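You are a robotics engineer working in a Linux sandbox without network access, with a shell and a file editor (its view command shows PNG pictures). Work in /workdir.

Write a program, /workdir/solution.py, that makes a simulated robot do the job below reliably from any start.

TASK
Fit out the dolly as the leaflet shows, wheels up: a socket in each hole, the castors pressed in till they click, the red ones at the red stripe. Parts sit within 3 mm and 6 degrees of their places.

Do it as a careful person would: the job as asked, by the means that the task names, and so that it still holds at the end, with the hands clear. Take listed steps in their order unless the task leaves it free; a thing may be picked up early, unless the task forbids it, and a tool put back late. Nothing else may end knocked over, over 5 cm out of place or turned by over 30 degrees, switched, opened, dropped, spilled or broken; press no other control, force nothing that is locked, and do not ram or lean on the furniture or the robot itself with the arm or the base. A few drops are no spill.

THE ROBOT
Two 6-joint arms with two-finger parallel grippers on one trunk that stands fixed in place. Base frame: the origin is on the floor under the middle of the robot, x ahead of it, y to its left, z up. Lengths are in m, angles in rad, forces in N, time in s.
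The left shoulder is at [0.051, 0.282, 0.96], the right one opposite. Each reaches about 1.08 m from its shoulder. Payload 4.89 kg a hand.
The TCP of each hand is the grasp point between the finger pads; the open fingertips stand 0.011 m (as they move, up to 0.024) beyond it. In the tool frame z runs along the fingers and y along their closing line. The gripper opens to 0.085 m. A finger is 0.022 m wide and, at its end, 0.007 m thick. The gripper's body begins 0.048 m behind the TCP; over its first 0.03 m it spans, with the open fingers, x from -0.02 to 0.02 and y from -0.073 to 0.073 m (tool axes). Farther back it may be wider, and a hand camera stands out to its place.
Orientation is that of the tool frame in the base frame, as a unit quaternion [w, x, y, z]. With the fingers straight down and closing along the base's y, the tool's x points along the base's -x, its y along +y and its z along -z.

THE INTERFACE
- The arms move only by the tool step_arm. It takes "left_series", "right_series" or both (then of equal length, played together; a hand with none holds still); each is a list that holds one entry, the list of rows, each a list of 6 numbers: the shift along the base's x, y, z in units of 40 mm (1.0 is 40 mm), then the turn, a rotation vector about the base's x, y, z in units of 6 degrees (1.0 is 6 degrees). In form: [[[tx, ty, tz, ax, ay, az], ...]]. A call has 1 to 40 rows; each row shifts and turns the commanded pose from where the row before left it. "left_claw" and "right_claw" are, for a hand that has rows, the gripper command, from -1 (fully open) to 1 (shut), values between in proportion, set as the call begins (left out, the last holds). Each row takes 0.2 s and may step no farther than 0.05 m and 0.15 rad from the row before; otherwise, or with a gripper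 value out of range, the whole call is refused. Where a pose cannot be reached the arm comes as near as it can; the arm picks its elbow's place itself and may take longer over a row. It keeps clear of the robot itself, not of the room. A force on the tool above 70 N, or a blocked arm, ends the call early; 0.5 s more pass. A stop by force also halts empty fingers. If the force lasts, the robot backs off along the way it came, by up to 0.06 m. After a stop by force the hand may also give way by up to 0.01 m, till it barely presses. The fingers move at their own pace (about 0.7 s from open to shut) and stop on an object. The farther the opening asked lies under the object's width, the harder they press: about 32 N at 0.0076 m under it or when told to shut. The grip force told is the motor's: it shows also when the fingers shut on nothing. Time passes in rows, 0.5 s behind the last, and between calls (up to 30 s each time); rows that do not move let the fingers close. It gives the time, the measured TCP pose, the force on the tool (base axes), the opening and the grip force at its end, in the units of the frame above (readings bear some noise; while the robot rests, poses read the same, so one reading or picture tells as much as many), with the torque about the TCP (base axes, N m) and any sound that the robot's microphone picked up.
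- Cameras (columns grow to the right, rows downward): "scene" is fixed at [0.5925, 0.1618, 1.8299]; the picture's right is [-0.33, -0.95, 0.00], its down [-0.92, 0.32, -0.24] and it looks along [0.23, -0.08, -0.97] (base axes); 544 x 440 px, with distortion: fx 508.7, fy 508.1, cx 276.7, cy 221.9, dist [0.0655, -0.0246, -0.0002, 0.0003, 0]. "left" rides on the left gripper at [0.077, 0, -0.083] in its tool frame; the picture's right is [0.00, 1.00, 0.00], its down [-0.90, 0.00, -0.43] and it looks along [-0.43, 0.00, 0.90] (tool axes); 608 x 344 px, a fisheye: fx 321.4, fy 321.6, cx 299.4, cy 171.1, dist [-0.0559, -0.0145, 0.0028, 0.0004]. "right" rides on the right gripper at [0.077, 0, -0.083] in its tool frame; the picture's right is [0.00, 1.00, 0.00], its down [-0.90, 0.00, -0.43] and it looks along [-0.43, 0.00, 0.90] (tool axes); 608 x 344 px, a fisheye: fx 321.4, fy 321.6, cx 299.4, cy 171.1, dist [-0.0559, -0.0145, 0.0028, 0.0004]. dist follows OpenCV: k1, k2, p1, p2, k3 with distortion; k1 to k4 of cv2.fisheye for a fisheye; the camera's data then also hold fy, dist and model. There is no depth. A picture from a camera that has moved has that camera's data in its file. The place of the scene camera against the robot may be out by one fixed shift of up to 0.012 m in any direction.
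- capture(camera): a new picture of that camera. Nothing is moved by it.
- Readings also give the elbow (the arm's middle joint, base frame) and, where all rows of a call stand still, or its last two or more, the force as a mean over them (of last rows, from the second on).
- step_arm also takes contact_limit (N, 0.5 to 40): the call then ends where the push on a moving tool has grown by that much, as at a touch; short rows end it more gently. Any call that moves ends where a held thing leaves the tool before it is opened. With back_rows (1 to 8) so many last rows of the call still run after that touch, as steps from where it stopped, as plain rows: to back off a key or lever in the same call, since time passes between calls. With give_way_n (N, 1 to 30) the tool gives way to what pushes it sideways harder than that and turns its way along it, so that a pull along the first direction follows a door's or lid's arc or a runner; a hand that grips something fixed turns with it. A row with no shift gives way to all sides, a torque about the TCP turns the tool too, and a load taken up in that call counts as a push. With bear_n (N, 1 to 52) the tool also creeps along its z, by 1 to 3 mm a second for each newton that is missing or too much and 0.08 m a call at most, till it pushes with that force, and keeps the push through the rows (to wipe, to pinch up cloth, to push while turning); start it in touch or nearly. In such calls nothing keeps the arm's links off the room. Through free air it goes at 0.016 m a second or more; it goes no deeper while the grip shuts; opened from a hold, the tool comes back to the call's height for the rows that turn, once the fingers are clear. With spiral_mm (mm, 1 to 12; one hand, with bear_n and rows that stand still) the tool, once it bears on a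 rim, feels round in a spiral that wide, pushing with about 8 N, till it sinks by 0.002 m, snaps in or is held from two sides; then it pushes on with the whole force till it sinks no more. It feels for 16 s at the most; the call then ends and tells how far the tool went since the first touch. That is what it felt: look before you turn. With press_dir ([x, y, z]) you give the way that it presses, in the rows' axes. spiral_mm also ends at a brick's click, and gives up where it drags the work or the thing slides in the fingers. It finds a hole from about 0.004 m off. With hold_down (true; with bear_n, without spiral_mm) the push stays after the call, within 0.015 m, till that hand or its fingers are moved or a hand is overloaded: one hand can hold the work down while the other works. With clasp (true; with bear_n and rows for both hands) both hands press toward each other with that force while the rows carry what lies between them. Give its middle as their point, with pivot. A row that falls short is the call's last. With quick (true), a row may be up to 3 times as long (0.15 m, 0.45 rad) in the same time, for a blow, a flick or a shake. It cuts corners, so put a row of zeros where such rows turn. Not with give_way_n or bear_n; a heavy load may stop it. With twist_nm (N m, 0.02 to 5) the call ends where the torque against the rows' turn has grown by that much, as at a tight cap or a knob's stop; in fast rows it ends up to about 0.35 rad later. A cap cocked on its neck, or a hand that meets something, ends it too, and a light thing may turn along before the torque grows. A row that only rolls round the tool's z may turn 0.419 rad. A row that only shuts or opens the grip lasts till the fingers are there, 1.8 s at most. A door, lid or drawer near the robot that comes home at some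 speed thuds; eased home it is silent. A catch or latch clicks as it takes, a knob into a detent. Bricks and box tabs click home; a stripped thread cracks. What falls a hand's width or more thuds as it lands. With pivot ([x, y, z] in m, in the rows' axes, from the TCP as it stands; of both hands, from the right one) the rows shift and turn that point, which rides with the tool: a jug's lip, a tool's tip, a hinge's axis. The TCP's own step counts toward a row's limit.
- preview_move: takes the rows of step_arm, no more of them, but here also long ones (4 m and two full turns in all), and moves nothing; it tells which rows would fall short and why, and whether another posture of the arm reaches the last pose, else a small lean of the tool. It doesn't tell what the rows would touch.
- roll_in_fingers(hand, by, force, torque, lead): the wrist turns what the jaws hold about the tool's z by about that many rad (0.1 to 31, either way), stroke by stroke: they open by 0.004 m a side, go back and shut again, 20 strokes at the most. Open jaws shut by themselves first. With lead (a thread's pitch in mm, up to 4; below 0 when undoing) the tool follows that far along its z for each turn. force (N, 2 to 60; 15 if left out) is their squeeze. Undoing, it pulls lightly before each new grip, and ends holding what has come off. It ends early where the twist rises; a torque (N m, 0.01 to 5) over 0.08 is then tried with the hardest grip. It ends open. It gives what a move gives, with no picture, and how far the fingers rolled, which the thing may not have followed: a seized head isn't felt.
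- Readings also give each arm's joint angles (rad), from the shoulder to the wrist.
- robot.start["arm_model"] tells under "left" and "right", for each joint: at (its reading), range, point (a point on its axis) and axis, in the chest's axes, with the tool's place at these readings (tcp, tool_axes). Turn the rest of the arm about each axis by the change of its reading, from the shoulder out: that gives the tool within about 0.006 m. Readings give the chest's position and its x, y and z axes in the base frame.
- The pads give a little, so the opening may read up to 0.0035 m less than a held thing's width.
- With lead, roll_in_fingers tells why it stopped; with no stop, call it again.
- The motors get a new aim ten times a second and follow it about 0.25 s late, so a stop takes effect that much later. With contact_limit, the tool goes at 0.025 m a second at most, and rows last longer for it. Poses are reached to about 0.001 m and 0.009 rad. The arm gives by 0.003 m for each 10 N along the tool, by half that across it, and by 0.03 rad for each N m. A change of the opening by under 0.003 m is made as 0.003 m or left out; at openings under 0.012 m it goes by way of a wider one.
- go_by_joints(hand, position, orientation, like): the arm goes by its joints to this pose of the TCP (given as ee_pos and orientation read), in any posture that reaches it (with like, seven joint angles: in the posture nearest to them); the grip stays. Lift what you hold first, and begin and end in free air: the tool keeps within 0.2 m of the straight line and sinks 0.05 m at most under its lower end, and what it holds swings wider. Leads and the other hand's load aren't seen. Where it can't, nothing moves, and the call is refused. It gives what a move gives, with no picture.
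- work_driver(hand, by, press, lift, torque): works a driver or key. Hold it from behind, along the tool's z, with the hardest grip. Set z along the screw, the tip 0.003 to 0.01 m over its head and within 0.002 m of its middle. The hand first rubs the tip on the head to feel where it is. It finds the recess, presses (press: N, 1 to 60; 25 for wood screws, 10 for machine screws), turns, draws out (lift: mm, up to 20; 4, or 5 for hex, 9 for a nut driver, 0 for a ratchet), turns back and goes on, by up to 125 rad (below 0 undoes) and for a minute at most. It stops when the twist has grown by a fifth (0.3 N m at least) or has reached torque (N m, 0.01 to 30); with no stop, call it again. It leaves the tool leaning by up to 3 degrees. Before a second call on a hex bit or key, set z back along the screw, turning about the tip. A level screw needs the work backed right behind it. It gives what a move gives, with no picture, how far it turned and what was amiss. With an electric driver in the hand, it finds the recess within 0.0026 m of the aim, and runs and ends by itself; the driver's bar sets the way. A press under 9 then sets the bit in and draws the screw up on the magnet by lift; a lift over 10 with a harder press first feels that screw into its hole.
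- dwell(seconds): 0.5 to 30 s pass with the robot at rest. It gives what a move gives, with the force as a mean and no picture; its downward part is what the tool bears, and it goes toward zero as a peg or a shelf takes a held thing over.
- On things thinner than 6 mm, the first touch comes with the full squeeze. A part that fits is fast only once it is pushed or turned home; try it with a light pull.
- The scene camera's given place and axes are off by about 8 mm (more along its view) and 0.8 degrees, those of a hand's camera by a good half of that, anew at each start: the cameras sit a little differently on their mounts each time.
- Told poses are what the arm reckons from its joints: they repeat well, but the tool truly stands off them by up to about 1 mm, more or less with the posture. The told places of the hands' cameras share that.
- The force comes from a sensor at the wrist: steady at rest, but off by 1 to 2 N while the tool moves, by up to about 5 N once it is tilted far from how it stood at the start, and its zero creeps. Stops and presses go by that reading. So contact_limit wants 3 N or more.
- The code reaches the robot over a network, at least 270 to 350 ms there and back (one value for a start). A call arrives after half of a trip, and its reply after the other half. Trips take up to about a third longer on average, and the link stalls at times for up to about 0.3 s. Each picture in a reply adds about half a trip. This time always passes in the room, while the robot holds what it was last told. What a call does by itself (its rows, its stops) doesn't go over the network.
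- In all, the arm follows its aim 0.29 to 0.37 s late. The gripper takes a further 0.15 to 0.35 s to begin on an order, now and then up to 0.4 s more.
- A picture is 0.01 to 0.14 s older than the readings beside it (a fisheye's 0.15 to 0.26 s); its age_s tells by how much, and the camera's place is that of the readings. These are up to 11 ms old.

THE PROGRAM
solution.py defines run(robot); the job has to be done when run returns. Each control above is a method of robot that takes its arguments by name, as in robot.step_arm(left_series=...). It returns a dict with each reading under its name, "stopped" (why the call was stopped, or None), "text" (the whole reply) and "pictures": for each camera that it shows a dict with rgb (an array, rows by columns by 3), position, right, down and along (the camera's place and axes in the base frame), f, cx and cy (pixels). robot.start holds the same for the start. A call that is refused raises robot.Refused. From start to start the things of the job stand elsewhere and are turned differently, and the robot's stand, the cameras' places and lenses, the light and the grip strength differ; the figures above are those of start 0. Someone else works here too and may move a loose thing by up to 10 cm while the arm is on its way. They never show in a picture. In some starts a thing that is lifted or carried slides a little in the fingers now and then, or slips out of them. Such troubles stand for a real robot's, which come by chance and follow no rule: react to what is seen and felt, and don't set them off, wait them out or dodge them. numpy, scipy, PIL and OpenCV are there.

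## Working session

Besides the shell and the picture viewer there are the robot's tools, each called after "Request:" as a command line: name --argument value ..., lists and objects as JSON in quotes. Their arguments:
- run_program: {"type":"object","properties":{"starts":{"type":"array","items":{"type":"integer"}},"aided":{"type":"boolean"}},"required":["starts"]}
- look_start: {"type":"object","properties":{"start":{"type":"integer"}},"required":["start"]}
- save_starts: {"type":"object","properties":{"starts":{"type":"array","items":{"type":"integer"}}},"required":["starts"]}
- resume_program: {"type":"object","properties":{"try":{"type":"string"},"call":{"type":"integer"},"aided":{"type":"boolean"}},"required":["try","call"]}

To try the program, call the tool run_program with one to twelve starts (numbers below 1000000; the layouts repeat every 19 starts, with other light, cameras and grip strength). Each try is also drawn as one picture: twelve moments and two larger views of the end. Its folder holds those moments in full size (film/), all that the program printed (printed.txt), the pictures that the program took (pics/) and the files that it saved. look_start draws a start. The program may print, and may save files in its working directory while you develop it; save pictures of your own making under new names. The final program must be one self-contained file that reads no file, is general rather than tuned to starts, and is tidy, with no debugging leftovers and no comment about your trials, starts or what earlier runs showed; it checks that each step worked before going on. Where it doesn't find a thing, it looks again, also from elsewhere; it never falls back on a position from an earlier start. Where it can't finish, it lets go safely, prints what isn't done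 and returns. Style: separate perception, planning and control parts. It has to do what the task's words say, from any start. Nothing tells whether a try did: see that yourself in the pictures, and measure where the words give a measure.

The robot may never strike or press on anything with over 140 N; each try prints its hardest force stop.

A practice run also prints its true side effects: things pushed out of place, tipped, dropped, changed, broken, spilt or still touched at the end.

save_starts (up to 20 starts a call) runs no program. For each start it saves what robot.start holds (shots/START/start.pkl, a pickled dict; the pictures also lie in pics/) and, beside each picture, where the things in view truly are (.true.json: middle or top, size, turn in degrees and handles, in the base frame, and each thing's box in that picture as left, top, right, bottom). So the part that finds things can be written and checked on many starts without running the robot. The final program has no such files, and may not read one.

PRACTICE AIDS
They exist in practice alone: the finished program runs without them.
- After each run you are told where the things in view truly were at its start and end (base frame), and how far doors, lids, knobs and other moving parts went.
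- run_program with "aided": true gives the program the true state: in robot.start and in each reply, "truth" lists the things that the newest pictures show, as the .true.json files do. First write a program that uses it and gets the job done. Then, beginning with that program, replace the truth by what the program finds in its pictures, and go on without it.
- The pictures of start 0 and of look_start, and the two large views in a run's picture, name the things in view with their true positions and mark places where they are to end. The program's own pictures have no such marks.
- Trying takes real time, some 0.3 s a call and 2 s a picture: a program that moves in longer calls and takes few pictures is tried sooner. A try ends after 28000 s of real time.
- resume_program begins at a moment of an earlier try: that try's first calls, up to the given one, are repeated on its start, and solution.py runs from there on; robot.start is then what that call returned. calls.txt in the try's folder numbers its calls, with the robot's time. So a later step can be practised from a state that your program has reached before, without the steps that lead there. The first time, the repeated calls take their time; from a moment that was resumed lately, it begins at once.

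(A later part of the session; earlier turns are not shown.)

View /workdir/v/s15.png

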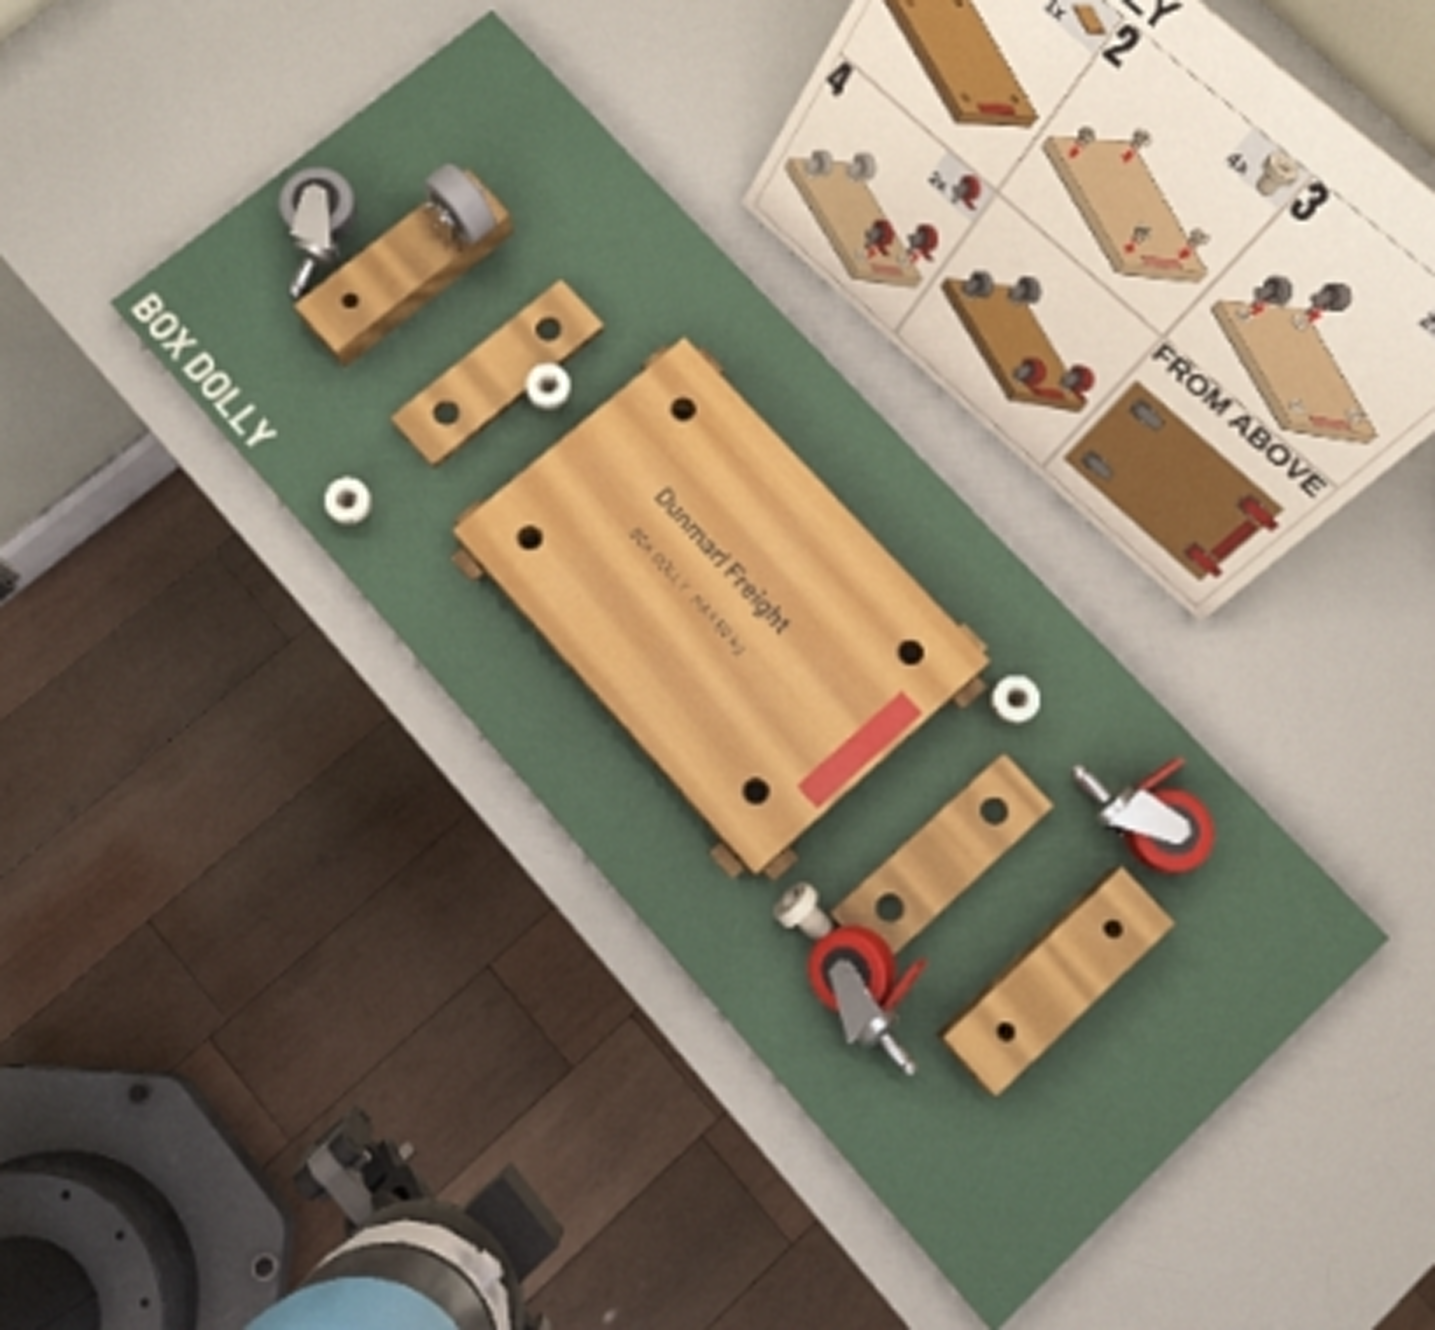

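View /workdir/v/s17.png

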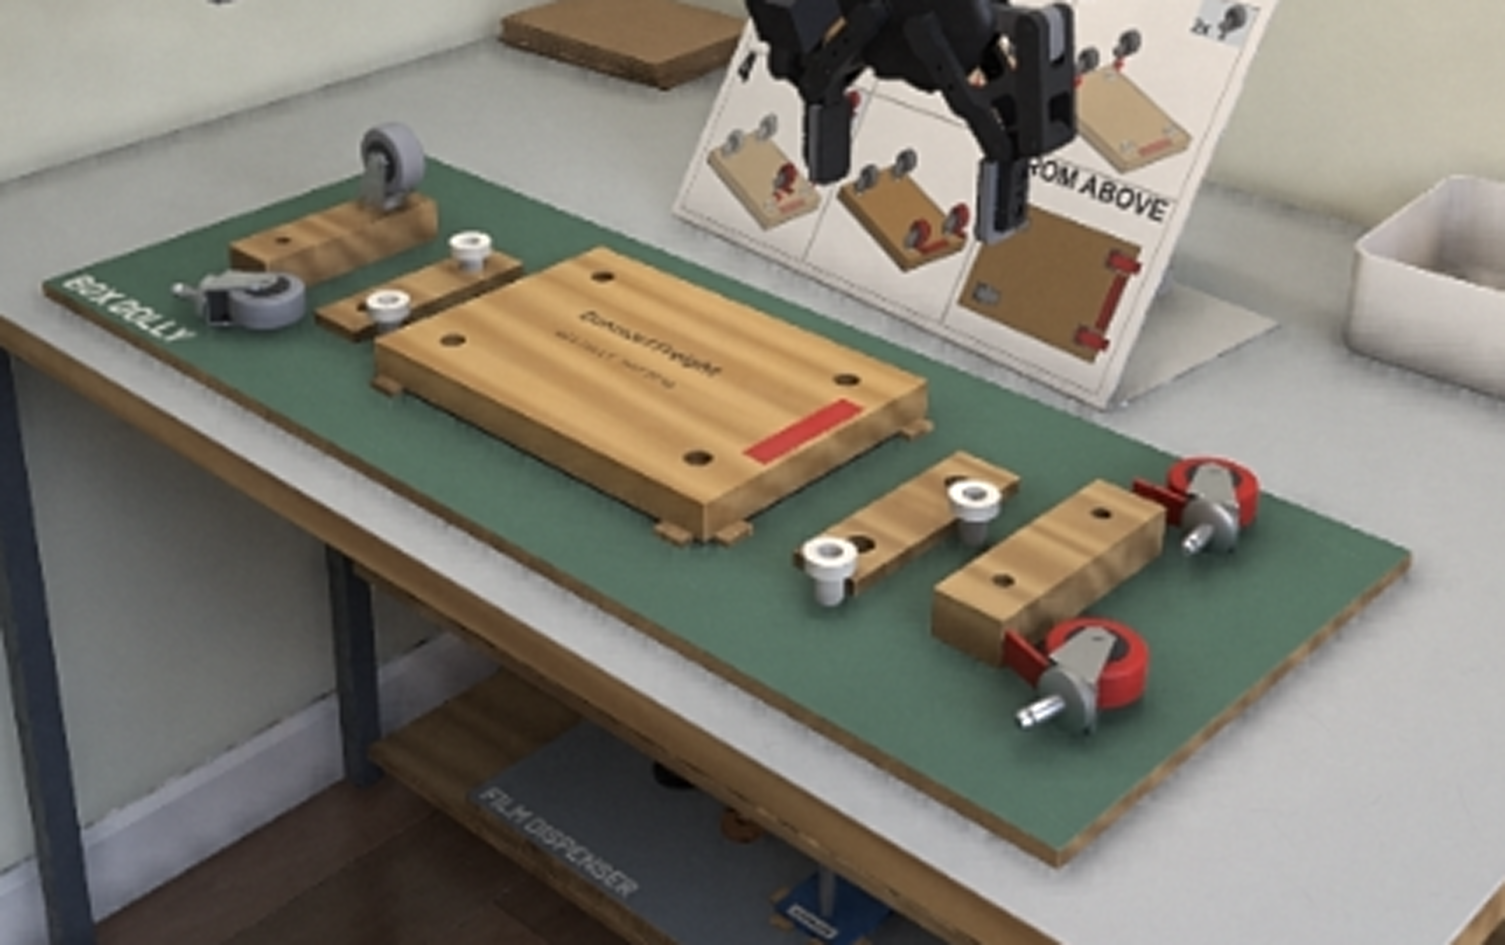

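View /workdir/v/s14.png

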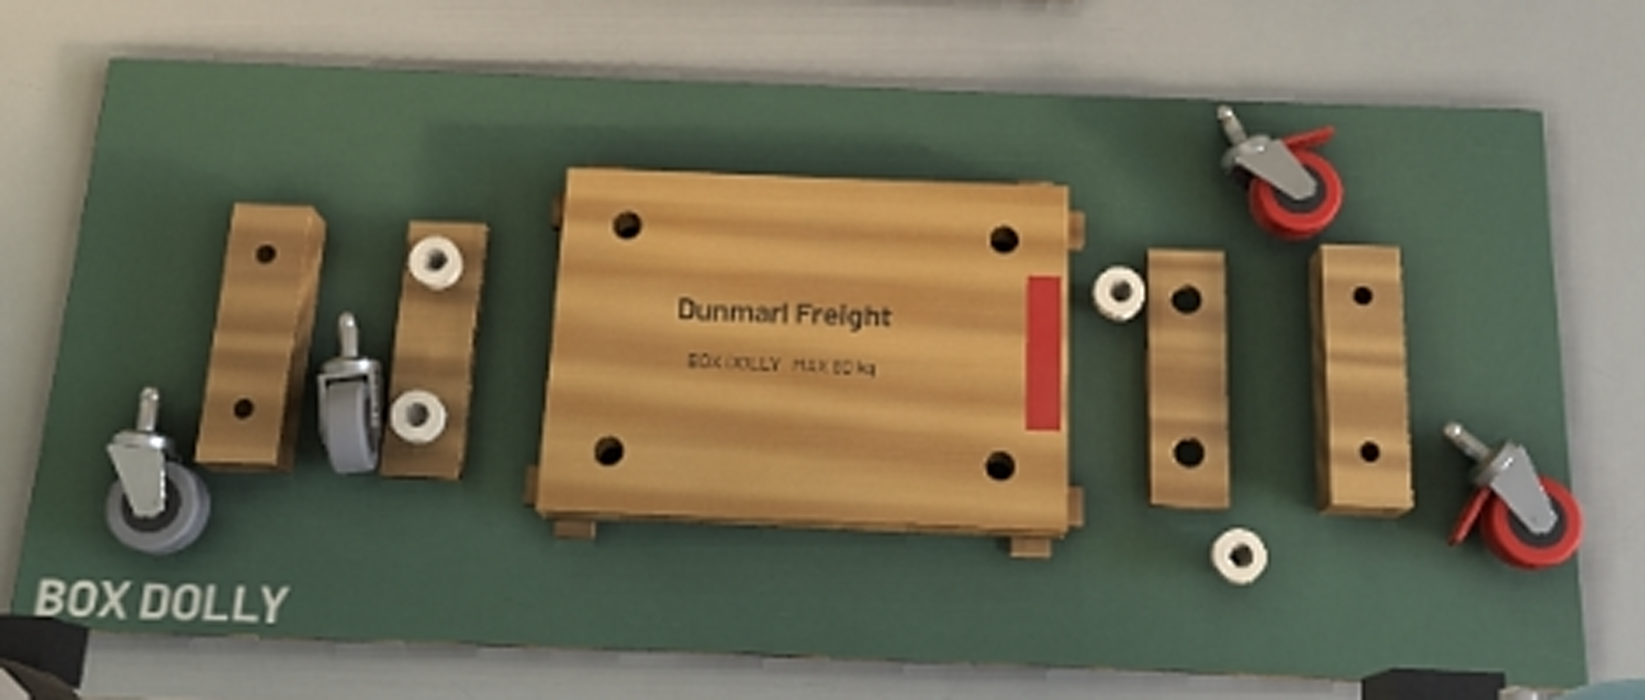

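View /workdir/v/s8.png

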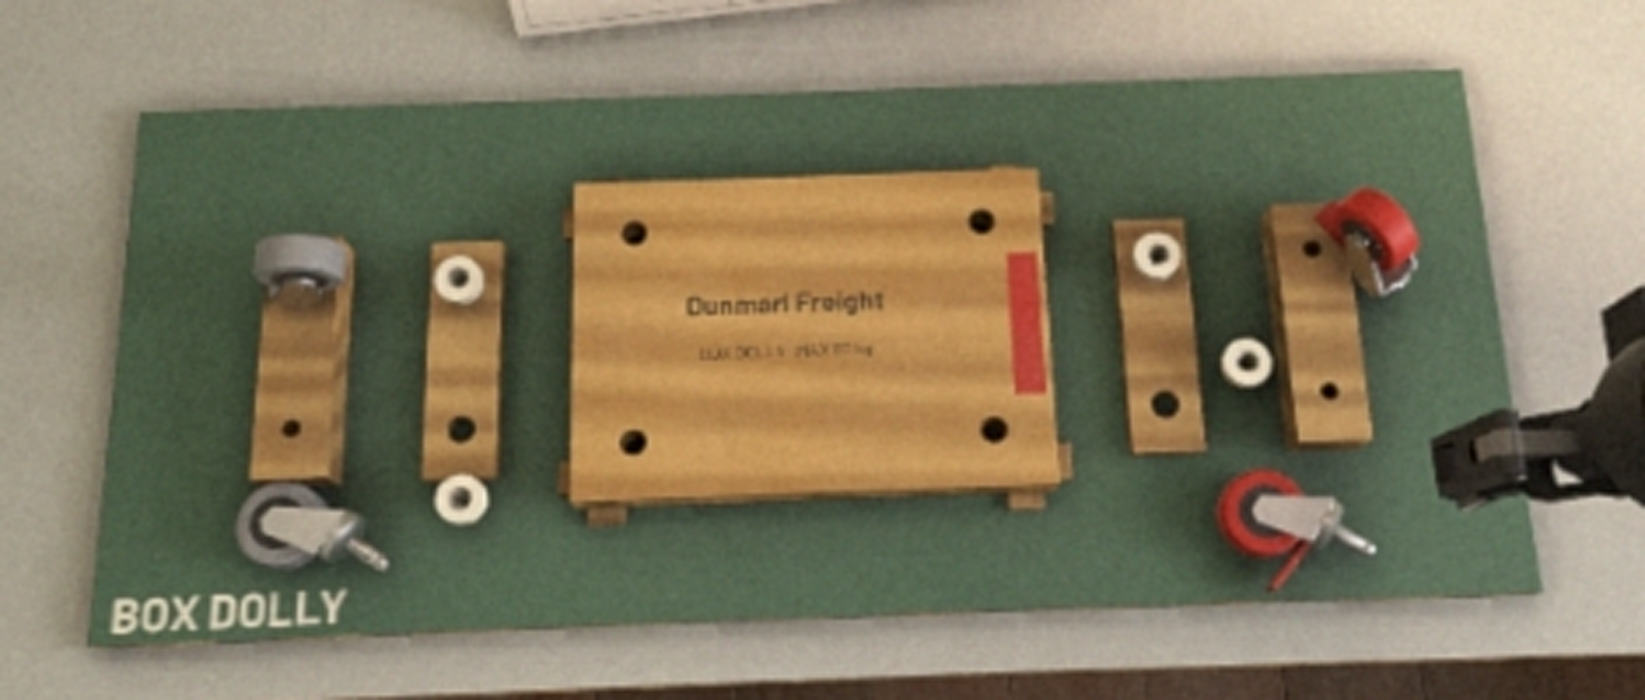

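```bash
mkdir -p /workdir/dev; cd /workdir; cat > dev/base.py <<'EOF'
import numpy as np, pickle, time, os, sys
from scipy.spatial.transform import Rotation as Rot
def q2R(q): return Rot.from_quat([q[1],q[2],q[3],q[0]]).as_matrix()
R0=np.diag([-1.,1,-1])
def Rz(a): return Rot.from_rotvec([0,0,np.radians(a)]).as_matrix()
def Ry(a): return Rot.from_rotvec([0,np.radians(a),0]).as_matrix()
def Rx(a): return Rot.from_rotvec([np.radians(a),0,0]).as_matrix()
class Dev:
    def __init__(s,robot):
        s.r=robot; s.last=robot.start; s.log=[]
    def pose(s,h): return np.array(s.last[h+'_ee_pos']),q2R(s.last[h+'_orientation'])
    def step(s,**kw):
        t=time.time()
        s.last=s.r.step_arm(**kw)
        s.dt=time.time()-t
        return s.last
    def move(s,h,p,R,claw=None,v=0.04,w=0.12,settle=2,**kw):
        p0,Rc=s.pose(h)
        d=np.array(p)-p0; rv=Rot.from_matrix(R@Rc.T).as_rotvec()
        n=int(max(1,np.ceil(max(np.linalg.norm(d)/v,np.linalg.norm(rv)/w))))
        rows=[list(map(float,np.r_[d/n/0.04,rv/n/np.radians(6)]))]*n+[[0.]*6]*settle
        a={h+'_series':[rows]}
        if claw is not None: a[h+'_claw']=claw
        s.step(**a,**kw)
        p1,R1=s.pose(h)
        print(h,'t',s.last['t'],'n',n,'err',np.round((p1-p)*1000,1),np.round(np.degrees(Rot.from_matrix(R1@R.T).as_rotvec()),2),'F',s.last[h+'_contact_force'],'w',s.last[h+'_grip_width'],s.last['stopped'],list(s.last.get('pictures',{})),'dt %.1f'%s.dt)
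        return s.last
    def snap(s,cam,tag=''):
        r=s.r.capture(camera=cam)
        s.log.append(dict(tag=tag,cam=cam,reply=r,state={k:v for k,v in s.last.items() if k!='pictures'}))
        return r
    def look(s,h,target,dist,yaw,pitch,tag='',claw=None):
        # camera axis through target; pitch = tool lean
        R=Rz(yaw)@Ry(-pitch)@R0
        al=R@np.array([-0.43,0,0.903]); cp=np.array(target)-dist*al
        p=cp-R@np.array([0.077,0,-0.083])
        s.move(h,p,R,claw=claw)
        return s.snap(h,tag)
    def save(s): pickle.dump(s.log,open('log.pkl','wb'))
EOF
cat dev/base.py > solution.py; cat >> solution.py <<'EOF'
def run(robot):
    print(os.getcwd(), sys.version, os.cpu_count(), os.path.exists('/workdir/dev'))
    t=time.time(); a=np.random.rand(1000,1000); b=a@a; print('mm',time.time()-t)
    d=Dev(robot)
    print(robot.start.get('truth'))
    r=d.move('left',[0.65,0.3,1.0],R0)
    print(r['text']); print(r.keys())
    r=d.snap('left'); print(r['text']); print(r.keys())
    d.look('left',[0.85,0.35,0.77],0.30,0,-15,'over')
    d.look('left',[0.834,0.474,0.768],0.19,0,-20,'grey lying')
    d.look('left',[0.834,0.474,0.768],0.17,0,15,'grey lying')
    d.look('left',[0.895,0.399,0.81],0.17,0,30,'grey standing')
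    d.look('left',[0.895,0.399,0.81],0.17,40,30,'grey standing')
    d.move('left',[0.7,0.3,0.95],R0)
    d.look('left',[0.748,0.318,0.77],0.17,0,0,'socket')
    d.look('left',[0.748,0.318,0.77],0.17,0,25,'socket')
    d.move('left',[0.7,0.2,0.98],R0)
    d.look('left',[0.85,0.1,0.78],0.3,0,0,'deck')
    d.look('left',[1.1,0.0,0.85],0.25,-15,35,'leaflet')
    d.move('left',[0.6,0.3,1.0],R0)
    d.move('left',[0.6,0.3,1.0],R0,claw=0.3,settle=6); d.snap('left','w')
    d.move('left',[0.6,0.3,1.0],R0,claw=1,settle=6); d.snap('left','w')
    d.look('right',[0.8,-0.2,0.77],0.30,0,-15,'over')
    d.look('right',[0.838,-0.28,0.768],0.19,0,-22,'red lying')
    d.look('right',[0.76,-0.308,0.768],0.17,0,-22,'red lying')
    d.look('right',[0.76,-0.308,0.768],0.17,0,20,'red lying')
    d.look('right',[0.76,-0.308,0.768],0.17,-60,20,'red lying')
    d.look('right',[0.76,-0.308,0.768],0.17,60,20,'red lying')
    d.move('right',[0.7,-0.2,0.98],R0)
    d.look('right',[1.1,-0.03,0.82],0.2,10,30,'leaflet')
    d.snap('scene')
    d.move('right',[0.6,-0.3,1.0],R0)
    d.save()
EOF
```

```text
(no output)
```

Request:
run_program --starts '[0]' --aided true

```text
start 0: the program ran to its end; ended at 79 s after 44 calls; force stops 0; side effects: none; picture: runs/003_start0/film.png
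truly, at the start (base frame, m): castor socket middle [0.895, 0.315, 0.767], turned -90.0 degrees; castor socket middle [0.748, 0.318, 0.767], turned -165.0 degrees; castor socket middle [0.851, -0.152, 0.767], turned 50.0 degrees; castor socket middle [0.762, -0.139, 0.767], turned 12.0 degrees; grey castor middle [0.895, 0.399, 0.801], turned -90.0 degrees; grey castor middle [0.834, 0.474, 0.768], turned -142.0 degrees; red braked castor middle [0.838, -0.28, 0.767], turned -49.0 degrees; red braked castor middle [0.76, -0.308, 0.767], turned -65.0 degrees
truly, at the end (base frame, m): castor socket middle [0.895, 0.315, 0.767], turned -90.0 degrees; castor socket middle [0.748, 0.318, 0.767], turned -165.0 degrees; castor socket middle [0.851, -0.152, 0.767], turned 50.0 degrees; castor socket middle [0.762, -0.139, 0.767], turned 12.0 degrees; grey castor middle [0.895, 0.399, 0.801], turned -90.0 degrees; grey castor middle [0.834, 0.474, 0.768], turned -142.0 degrees; red braked castor middle [0.838, -0.28, 0.767], turned -49.0 degrees; red braked castor middle [0.76, -0.308, 0.767], turned -65.0 degrees; dolly deck middle [0.855, 0.1, 0.766], turned -90.0 degrees; green work board middle [0.855, 0.1, 0.761], turned -90.0 degrees
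ight_joint angles', 'right_elbow', "left joints allow a turn about the tool's z of", 'chest position', 'chest axes', 'truth', 'pictures'])
taken
dict_keys(['stopped', 'text', 'taken', 'truth', 'pictures'])
left t 5.5 n 6 err [ 0.3 -0.2  0.1] [ 0.11  0.06 -0.01] F [0.3, 0.6, 0.8] w 0.0851 None [] dt 0.6
left t 8.5 n 5 err [-0.3  0.1  0.2] [-0.07 -0.08  0.25] F [-0.2, 0.5, 1.2] w 0.0851 None [] dt 0.5
left t 11.6 n 6 err [-0.3 -0.3  0.8] [ 0.24 -0.06 -0.08] F [0.1, 0.0, -1.0] w 0.0851 None [] dt 0.6
left t 14.2 n 3 err [-0.2  0.1 -0.6] [-0.47  0.09 -0.01] F [-0.2, -0.5, -1.3] w 0.0851 None [] dt 0.4
left t 17.5 n 6 err [-0.3 -0.  -0.1] [ 0.15  0.09 -0.01] F [-0.1, -0.8, -0.9] w 0.0851 None [] dt 0.5
left t 21.1 n 8 err [0.4 0.5 0. ] [ 0.   -0.11 -0.23] F [0.7, 0.3, -0.3] w 0.0851 None [] dt 0.6
left t 23.3 n 4 err [-0.1 -0.2 -0.4] [0.11 0.23 0.34] F [0.0, -0.1, -0.1] w 0.0851 None [] dt 0.4
left t 26.0 n 4 err [0.5 0.  0.3] [-0.09  0.04 -0.14] F [0.0, -0.5, -1.3] w 0.0851 None [] dt 0.4
left t 29.0 n 5 err [-0.8  0.4  0.1] [-0.11 -0.34 -0.23] F [0.0, 0.5, -0.6] w 0.0851 None [] dt 0.5
left t 31.2 n 4 err [ 0.4 -0.1 -0.3] [ 0.11  0.11 -0.11] F [0.2, 0.4, -0.1] w 0.0851 None [] dt 0.7
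left t 34.4 n 6 err [0.3 0.1 0.4] [0.07 0.13 0.31] F [-0.6, -0.5, -1.3] w 0.0851 None [] dt 0.6
left t 39.0 n 13 err [ 0.6 -1.   0.1] [-0.23  0.    0.11] F [0.6, 0.1, -0.3] w 0.0851 None [] dt 0.9
left t 41.4 n 1 err [0.2 0.2 0.2] [ 0.23 -0.11  0.11] F [0.7, -0.2, -0.1] w 0.0299 None [] dt 0.5
left t 44.4 n 1 err [0.2 0.3 0.2] [-0.34  0.   -0.34] F [0.4, -0.3, -0.1] w 0.0 None [] dt 0.5
right t 47.9 n 8 err [-0.1 -0.9  0.1] [-0.11  0.17  0.01] F [-0.4, -0.1, 0.1] w 0.0851 None [] dt 0.8
right t 50.9 n 4 err [-1.7  0.   0. ] [ 0.13 -0.44  0.09] F [-0.4, 0.3, 0.9] w 0.0851 None [] dt 0.6
right t 53.4 n 3 err [1.5 0.1 0.5] [0.13 0.01 0.09] F [-0.4, -0.4, 0.8] w 0.0851 None [] dt 0.5
right t 56.8 n 7 err [0.7 0.7 0. ] [ 0.13  0.55 -0.09] F [0.6, 0.4, 0.0] w 0.0851 None [] dt 0.7
right t 60.5 n 9 err [-0.3 -0.  -0.3] [-0.6   0.11 -0.18] F [-0.7, -0.9, -0.1] w 0.0851 None [] dt 0.8
right t 66.1 n 18 err [-0.6 -0.8 -0.2] [ 0.12  0.15 -0.27] F [0.2, -0.2, 0.3] w 0.0851 None [] dt 1.2
right t 70.0 n 10 err [ 0.8 -0.7  0.4] [0.34 0.23 0.34] F [-0.4, -0.9, -0.1] w 0.0851 None [] dt 0.9
right t 73.1 n 10 err [-36.3 -16.5   7.5] [-0.05  2.96 -1.03] F [0.5, 0.2, -0.6] w 0.0851 None [] dt 0.8
right t 78.3 n 13 err [-0.1  0.8  0.5] [-0.23  0.    0.  ] F [-0.2, -0.5, 0.6] w 0.0851 None [] dt 1.0
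```

```bash
cd /workdir/runs/003_start0; ls . pics film; head -c 5000 printed.txt; echo; head -20 calls.txt
```

```text
.:
calls.txt
film
film.png
log.pkl
pics
printed.txt
solution.py

film:
00_0s.png
01_5s.png
02_17s.png
03_23s.png
04_29s.png
05_34s.png
06_48s.png
07_53s.png
08_61s.png
09_66s.png
10_74s.png
11_79s.png

pics:
000_left.json
000_left.png
000_right.json
000_right.png
000_scene.json
000_scene.png
002_left.json
002_left.png
005_left.json
005_left.png
007_left.json
007_left.png
010_left.json
010_left.png
012_left.json
012_left.png
015_left.json
015_left.png
019_left.json
019_left.png
021_left.json
021_left.png
025_left.json
025_left.png
028_left.json
028_left.png
032_left.json
032_left.png
034_left.json
034_left.png
037_right.json
037_right.png
039_right.json
039_right.png
042_right.json
042_right.png
044_right.json
044_right.png
047_right.json
047_right.png
050_right.json
050_right.png
054_right.json
054_right.png
055_scene.json
055_scene.png
/workdir/runs/003_start0 3.13.15 (main, Aug  5 2026, 12:25:43) [GCC 15.3.0] 2 True
mm 0.03473019599914551
[{'name': 'castor socket', 'centre': [0.895, 0.315, 0.767], 'size': [0.028, 0.028, 0.03], 'yaw': -90.0, 'tilt': 0, 'foot_top_z': [0.752, 0.782]}, {'name': 'castor socket', 'centre': [0.748, 0.318, 0.767], 'size': [0.028, 0.028, 0.03], 'yaw': -165.0, 'tilt': 0, 'foot_top_z': [0.752, 0.782]}, {'name': 'castor socket', 'centre': [0.851, -0.152, 0.767], 'size': [0.028, 0.028, 0.03], 'yaw': 50.0, 'tilt': 0, 'foot_top_z': [0.752, 0.782]}, {'name': 'castor socket', 'centre': [0.762, -0.139, 0.767], 'size': [0.028, 0.028, 0.03], 'yaw': 12.0, 'tilt': 0, 'foot_top_z': [0.752, 0.782]}, {'name': 'grey castor', 'centre': [0.895, 0.399, 0.801], 'size': [0.054, 0.032, 0.091], 'yaw': -90.0, 'tilt': 0, 'foot_top_z': [0.756, 0.847]},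 {'name': 'grey castor', 'centre': [0.834, 0.474, 0.768], 'size': [0.054, 0.032, 0.091], 'yaw': -142.0, 'tilt': 91, 'foot_top_z': [0.751, 0.785]}, {'name': 'red braked castor', 'centre': [0.838, -0.28, 0.767], 'size': [0.066, 0.032, 0.091], 'yaw': -49.0, 'tilt': 91, 'foot_top_z': [0.75, 0.785]}, {'name': 'red braked castor', 'centre': [0.76, -0.308, 0.767], 'size': [0.066, 0.032, 0.091], 'yaw': -65.0, 'tilt': 91, 'foot_top_z': [0.75, 0.785]}]
left t 2.3 n 5 err [-0.1  0.3 -0.4] [ 0.    0.   -0.11] F [0.1, 0.2, -0.4] w 0.0851 None [] dt 0.5
t: 2.3
left_ee_pos: [0.6499, 0.3003, 0.9996]
left_orientation: [0.0, 0.001, 1.0, 0.0]
left_contact_force: [0.1, 0.2, -0.4]
left_mean force: [0.55, 0.36, -0.01]
left_moment: [-0.01, 0.02, 0.0]
left_grip_width: 0.0851
left_gripper_force: 0.0
left_joint angles: [-0.024, 0.276, 0.0, 1.625, 1.901, 1.571, -0.026]
left_elbow: [0.176, 0.416, 1.369]
right_ee_pos: [0.5407, -0.1478, 1.0714]
right_orientation: [0.0, 0.001, 1.0, 0.0]
right_contact_force: [-0.4, -0.3, -0.3]
right_mean force: [-0.71, -0.11, -0.18]
right_moment: [0.06, -0.06, -0.01]
right_grip_width: 0.0851
right_gripper_force: 0.0
right_joint angles: [0.271, 0.119, 0.0, 1.628, 1.745, 1.571, 0.272]
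right_elbow: [0.1061, -0.4, 1.3821]
left joints allow a turn about the tool's z of: [2.967, -2.967]
chest position: [0.0001, 0.0, 0.9599]
chest axes: [[1.0, 0.0, 0.0], [0.0, 1.0, 0.0], [0.0, 0.0, 1.0]]
dict_keys(['stopped', 'text', 't', 'left_ee_pos', 'left_orientation', 'left_contact_force', 'left_mean force', 'left_moment', 'left_grip_width', 'left_gripper_force', 'left_joint angles', 'left_elbow', 'right_ee_pos', 'right_orientation', 'right_contact_force', 'right_mean force', 'right_moment', 'right_grip_width', 'right_gripper_force', 'right_joint angles', 'right_elbow', "left joints allow a turn about the tool's z of", 'chest position', 'chest axes', 'truth', 'pictures'])
taken
dict_keys(['stopped', 'text', 'taken', 'truth', 'pictures'])
left t 5.5 n 6 err [ 0.3 -0.2  0.1] [ 0.11  0.06 -0.01] F [0.3, 0.6, 0.8] w 0.0851 None [] dt 0.6
left t 8.5 n 5 err [-0.3  0.1  0.2] [-0.07 -0.08  0.25] F [-0.2, 0.5, 1.2] w 0.0851 None [] dt 0.5
left t 11.6 n 6 err [-0.3 -0.3  0.8] [ 0.24 -0.06 -0.08] F [0.1, 0.0, -1.0] w 0.0851 None [] dt 0.6
left t 14.2 n 3 err [-0.2  0.1 -0.6] [-0.47  0.09 -0.01] F [-0.2, -0.5, -1.3] w 0.0851 None [] dt 0.4
left t 17.5 n 6 err [-0.3 -0.  -0.1] [ 0.15  0.09 -0.01] F [-0.1, -0.8, -0.9] w 0.0851 None [] dt 0.5
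left t 21.1 n 8 err [0.4 0.5 0. ] [ 0.   -0.11 -0.23] F [0.7, 0.3, -0.3] w 0.0851 None [] dt 0.6
left t 23.3 n 4 err [-0.1 -0.2 -0.4] [0.11 0.23 0.34] F [0.0, -0.1, -0.1] w 0.0851 None [] dt 0.4
left t 26.0 n 4 err [0.5 0.  0.3] [-0.09  0.04 -0.14] F [0.0, -0.5, -1.3] w 0.0851 None [] dt 0.4
left t 29.0 n 5 err [-0.8  0.4  0.1] [-0.11 -0.34 -0.23] F [0.0, 0.5, -0.6] w 0.0851 None [] dt 0.5
left t 31.2 n 4 err [ 0.4 -0.1 -0.3] [ 0.11  0.11 -0.11] F [0.2, 0.4, -0.1] w 0.0851 None [] dt 0.7
left t 34.4 n 6 err [0.3 0.1 0.4] [0.07 0.13 0.31] F [-0.6, -0.5, -1.3] w 0.0851 None [] dt 0.6
left t 39.0 n 13 err [ 0.6 -1.   0.1] [-0.23  0.    0.11] F [0.6, 0.1, -0.3] w 0.0851 None [] dt 0.9
left t 41.4 n 1 err [0.2 0.2 0.2] [ 0.23 -0.11  0.11] F [0.7, -0.2, -0.1] w 0.0299 None [] dt 0.5
left t 44.4 n 1 err [0.2 0.3 0.2] [-0.34  0.   -0.34] F [0.4, -0.3, -0.1] w 0.0 None [] dt 0.5
right t 47.9 n 8 err [-0.1 -0.9  0.1] [-0.11  0.17  0.01] F [-0.4, -0.1, 0.1] w 0.0851 None [] dt 0.8
right t 50.9 n 4 err [-1.7  0.   0. ] [ 0.13 -0.44  0.09] F [-0.4, 0.3, 0.9] w 0.0851 None [] dt 0.6
right t 53.4 n 3 err [1.5 0.1 0.5] [0.13 0.01 0.09] F [-0.4, -0.4, 0.8] w 0.0851 None [] dt 0.5
right t 56.8 n 7 err [0.7 0.7 0. ] [ 0.13  0.55 -0.09] F [0.6, 0.4, 0.0] w 0.0851 None [] dt 0.7
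right t 60.5 n 9 err [-0.3 -0.  -0.3] [-0.6   0.11 -0.18] F [-0.7, -0.9, -0.1] w 0.0851 None [] dt 0.8
right t 66.1 n 18 err [-0.6 -0.8 -0.2] [ 0.12  0.15 -0.27] F [0.2, -0.2, 0.3] w 0.0851 None [] dt 1.2
right t 70.0 n 10 err [ 0.8 -0.7  0.4] [0.34 0.23 0.34] F [-0.4, -0.9, -0.1] w 0.0851 None [] dt 0.9
right t 73.1 n 10 err [-36.3 -16.5   7.5] [-0.05  2.96 -1.03] F [0.5, 0.2, -0.6] w 0.0851 None [] dt 0.8
right t 78.3 n 13 err [
1 2.3 s step_arm
2 2.7 s capture
3 5.5 s step_arm
4 5.8 s capture
5 8.5 s step_arm
6 8.8 s capture
7 11.6 s step_arm
8 12.1 s capture
9 14.2 s step_arm
10 14.6 s capture
11 17.5 s step_arm
12 17.9 s capture
13 21.1 s step_arm
14 23.3 s step_arm
15 23.7 s capture
16 26.0 s step_arm
17 26.4 s capture
18 29.0 s step_arm
19 31.2 s step_arm
20 31.6 s capture
```

View /workdir/runs/003_start0/film.png

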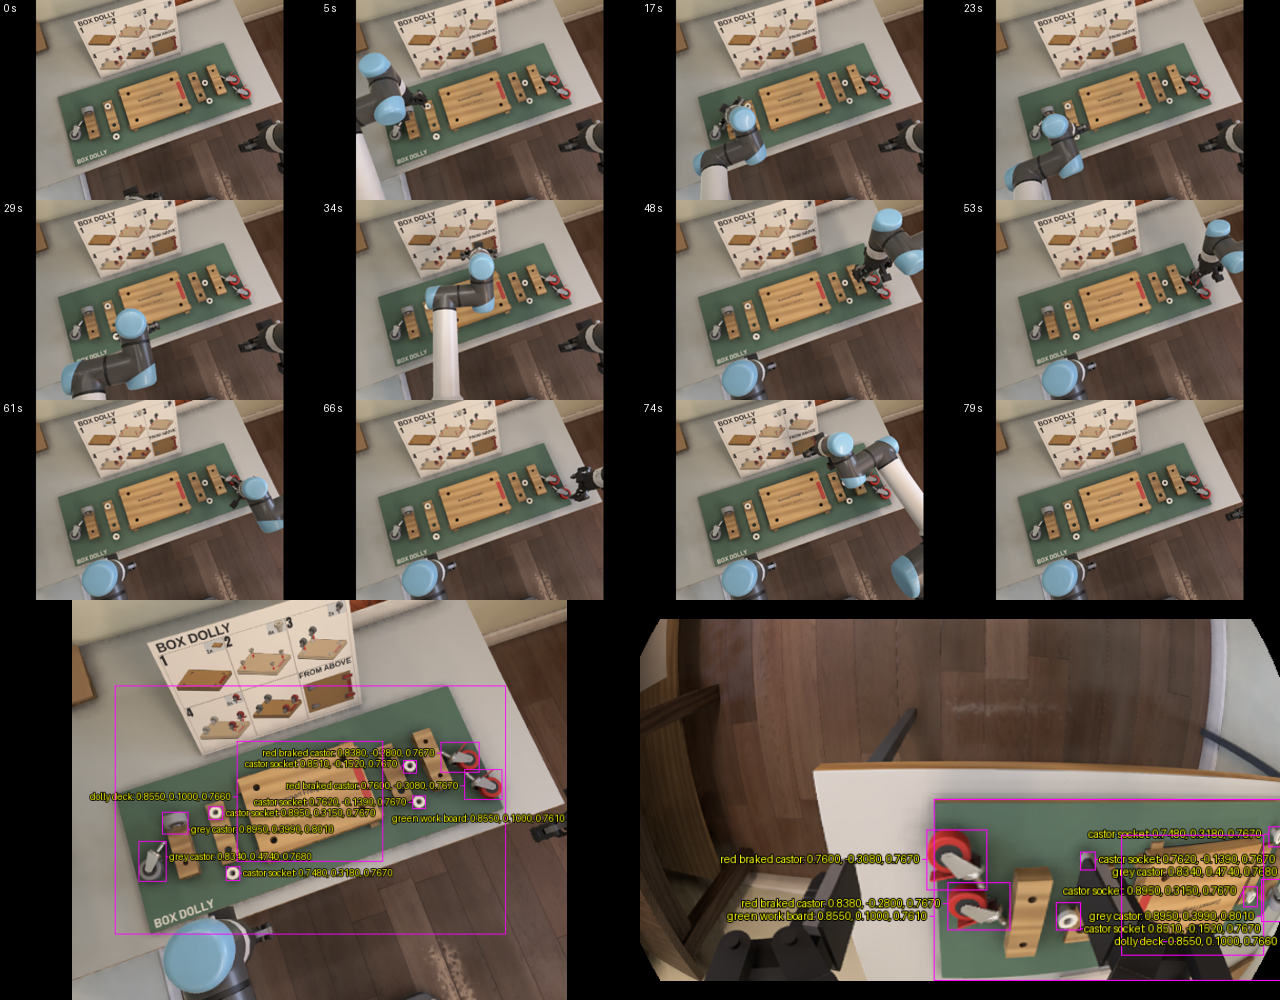

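```bash
cd /workdir; cat > dev/sheet.py <<'EOF'
import sys,cv2,numpy as np,glob,os
def sheet(files,out,cols=2,scale=1.3):
    ims=[]
    for f in files:
        im=cv2.imread(f) if isinstance(f,str) else f
        im=cv2.resize(im,None,fx=scale,fy=scale,interpolation=cv2.INTER_CUBIC)
        if isinstance(f,str): cv2.putText(im,os.path.basename(f)[:-4],(5,20),0,0.6,(0,255,255),2)
        ims.append(im)
    H=max(i.shape[0] for i in ims); W=max(i.shape[1] for i in ims)
    ims=[cv2.copyMakeBorder(i,0,H-i.shape[0],0,W-i.shape[1],0) for i in ims]
    while len(ims)%cols: ims.append(ims[0]*0)
    cv2.imwrite(out,np.vstack([np.hstack(ims[k:k+cols]) for k in range(0,len(ims),cols)]))
if __name__=='__main__':
    sheet(sys.argv[4:],sys.argv[1],int(sys.argv[2]),float(sys.argv[3]))
EOF
P=runs/003_start0/pics; python3 dev/sheet.py v/a.png 2 1.4 $P/005_left.png $P/007_left.png $P/010_left.png $P/012_left.png $P/015_left.png $P/019_left.png;  python3 dev/sheet.py v/b.png 2 1.4 $P/021_left.png $P/025_left.png $P/028_left.png $P/032_left.png $P/034_left.png $P/037_right.png; python3 dev/sheet.py v/c.png 2 1.4 $P/039_right.png $P/042_right.png $P/044_right.png $P/047_right.png $P/050_right.png $P/054_right.png
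```

```text
(no output)
```

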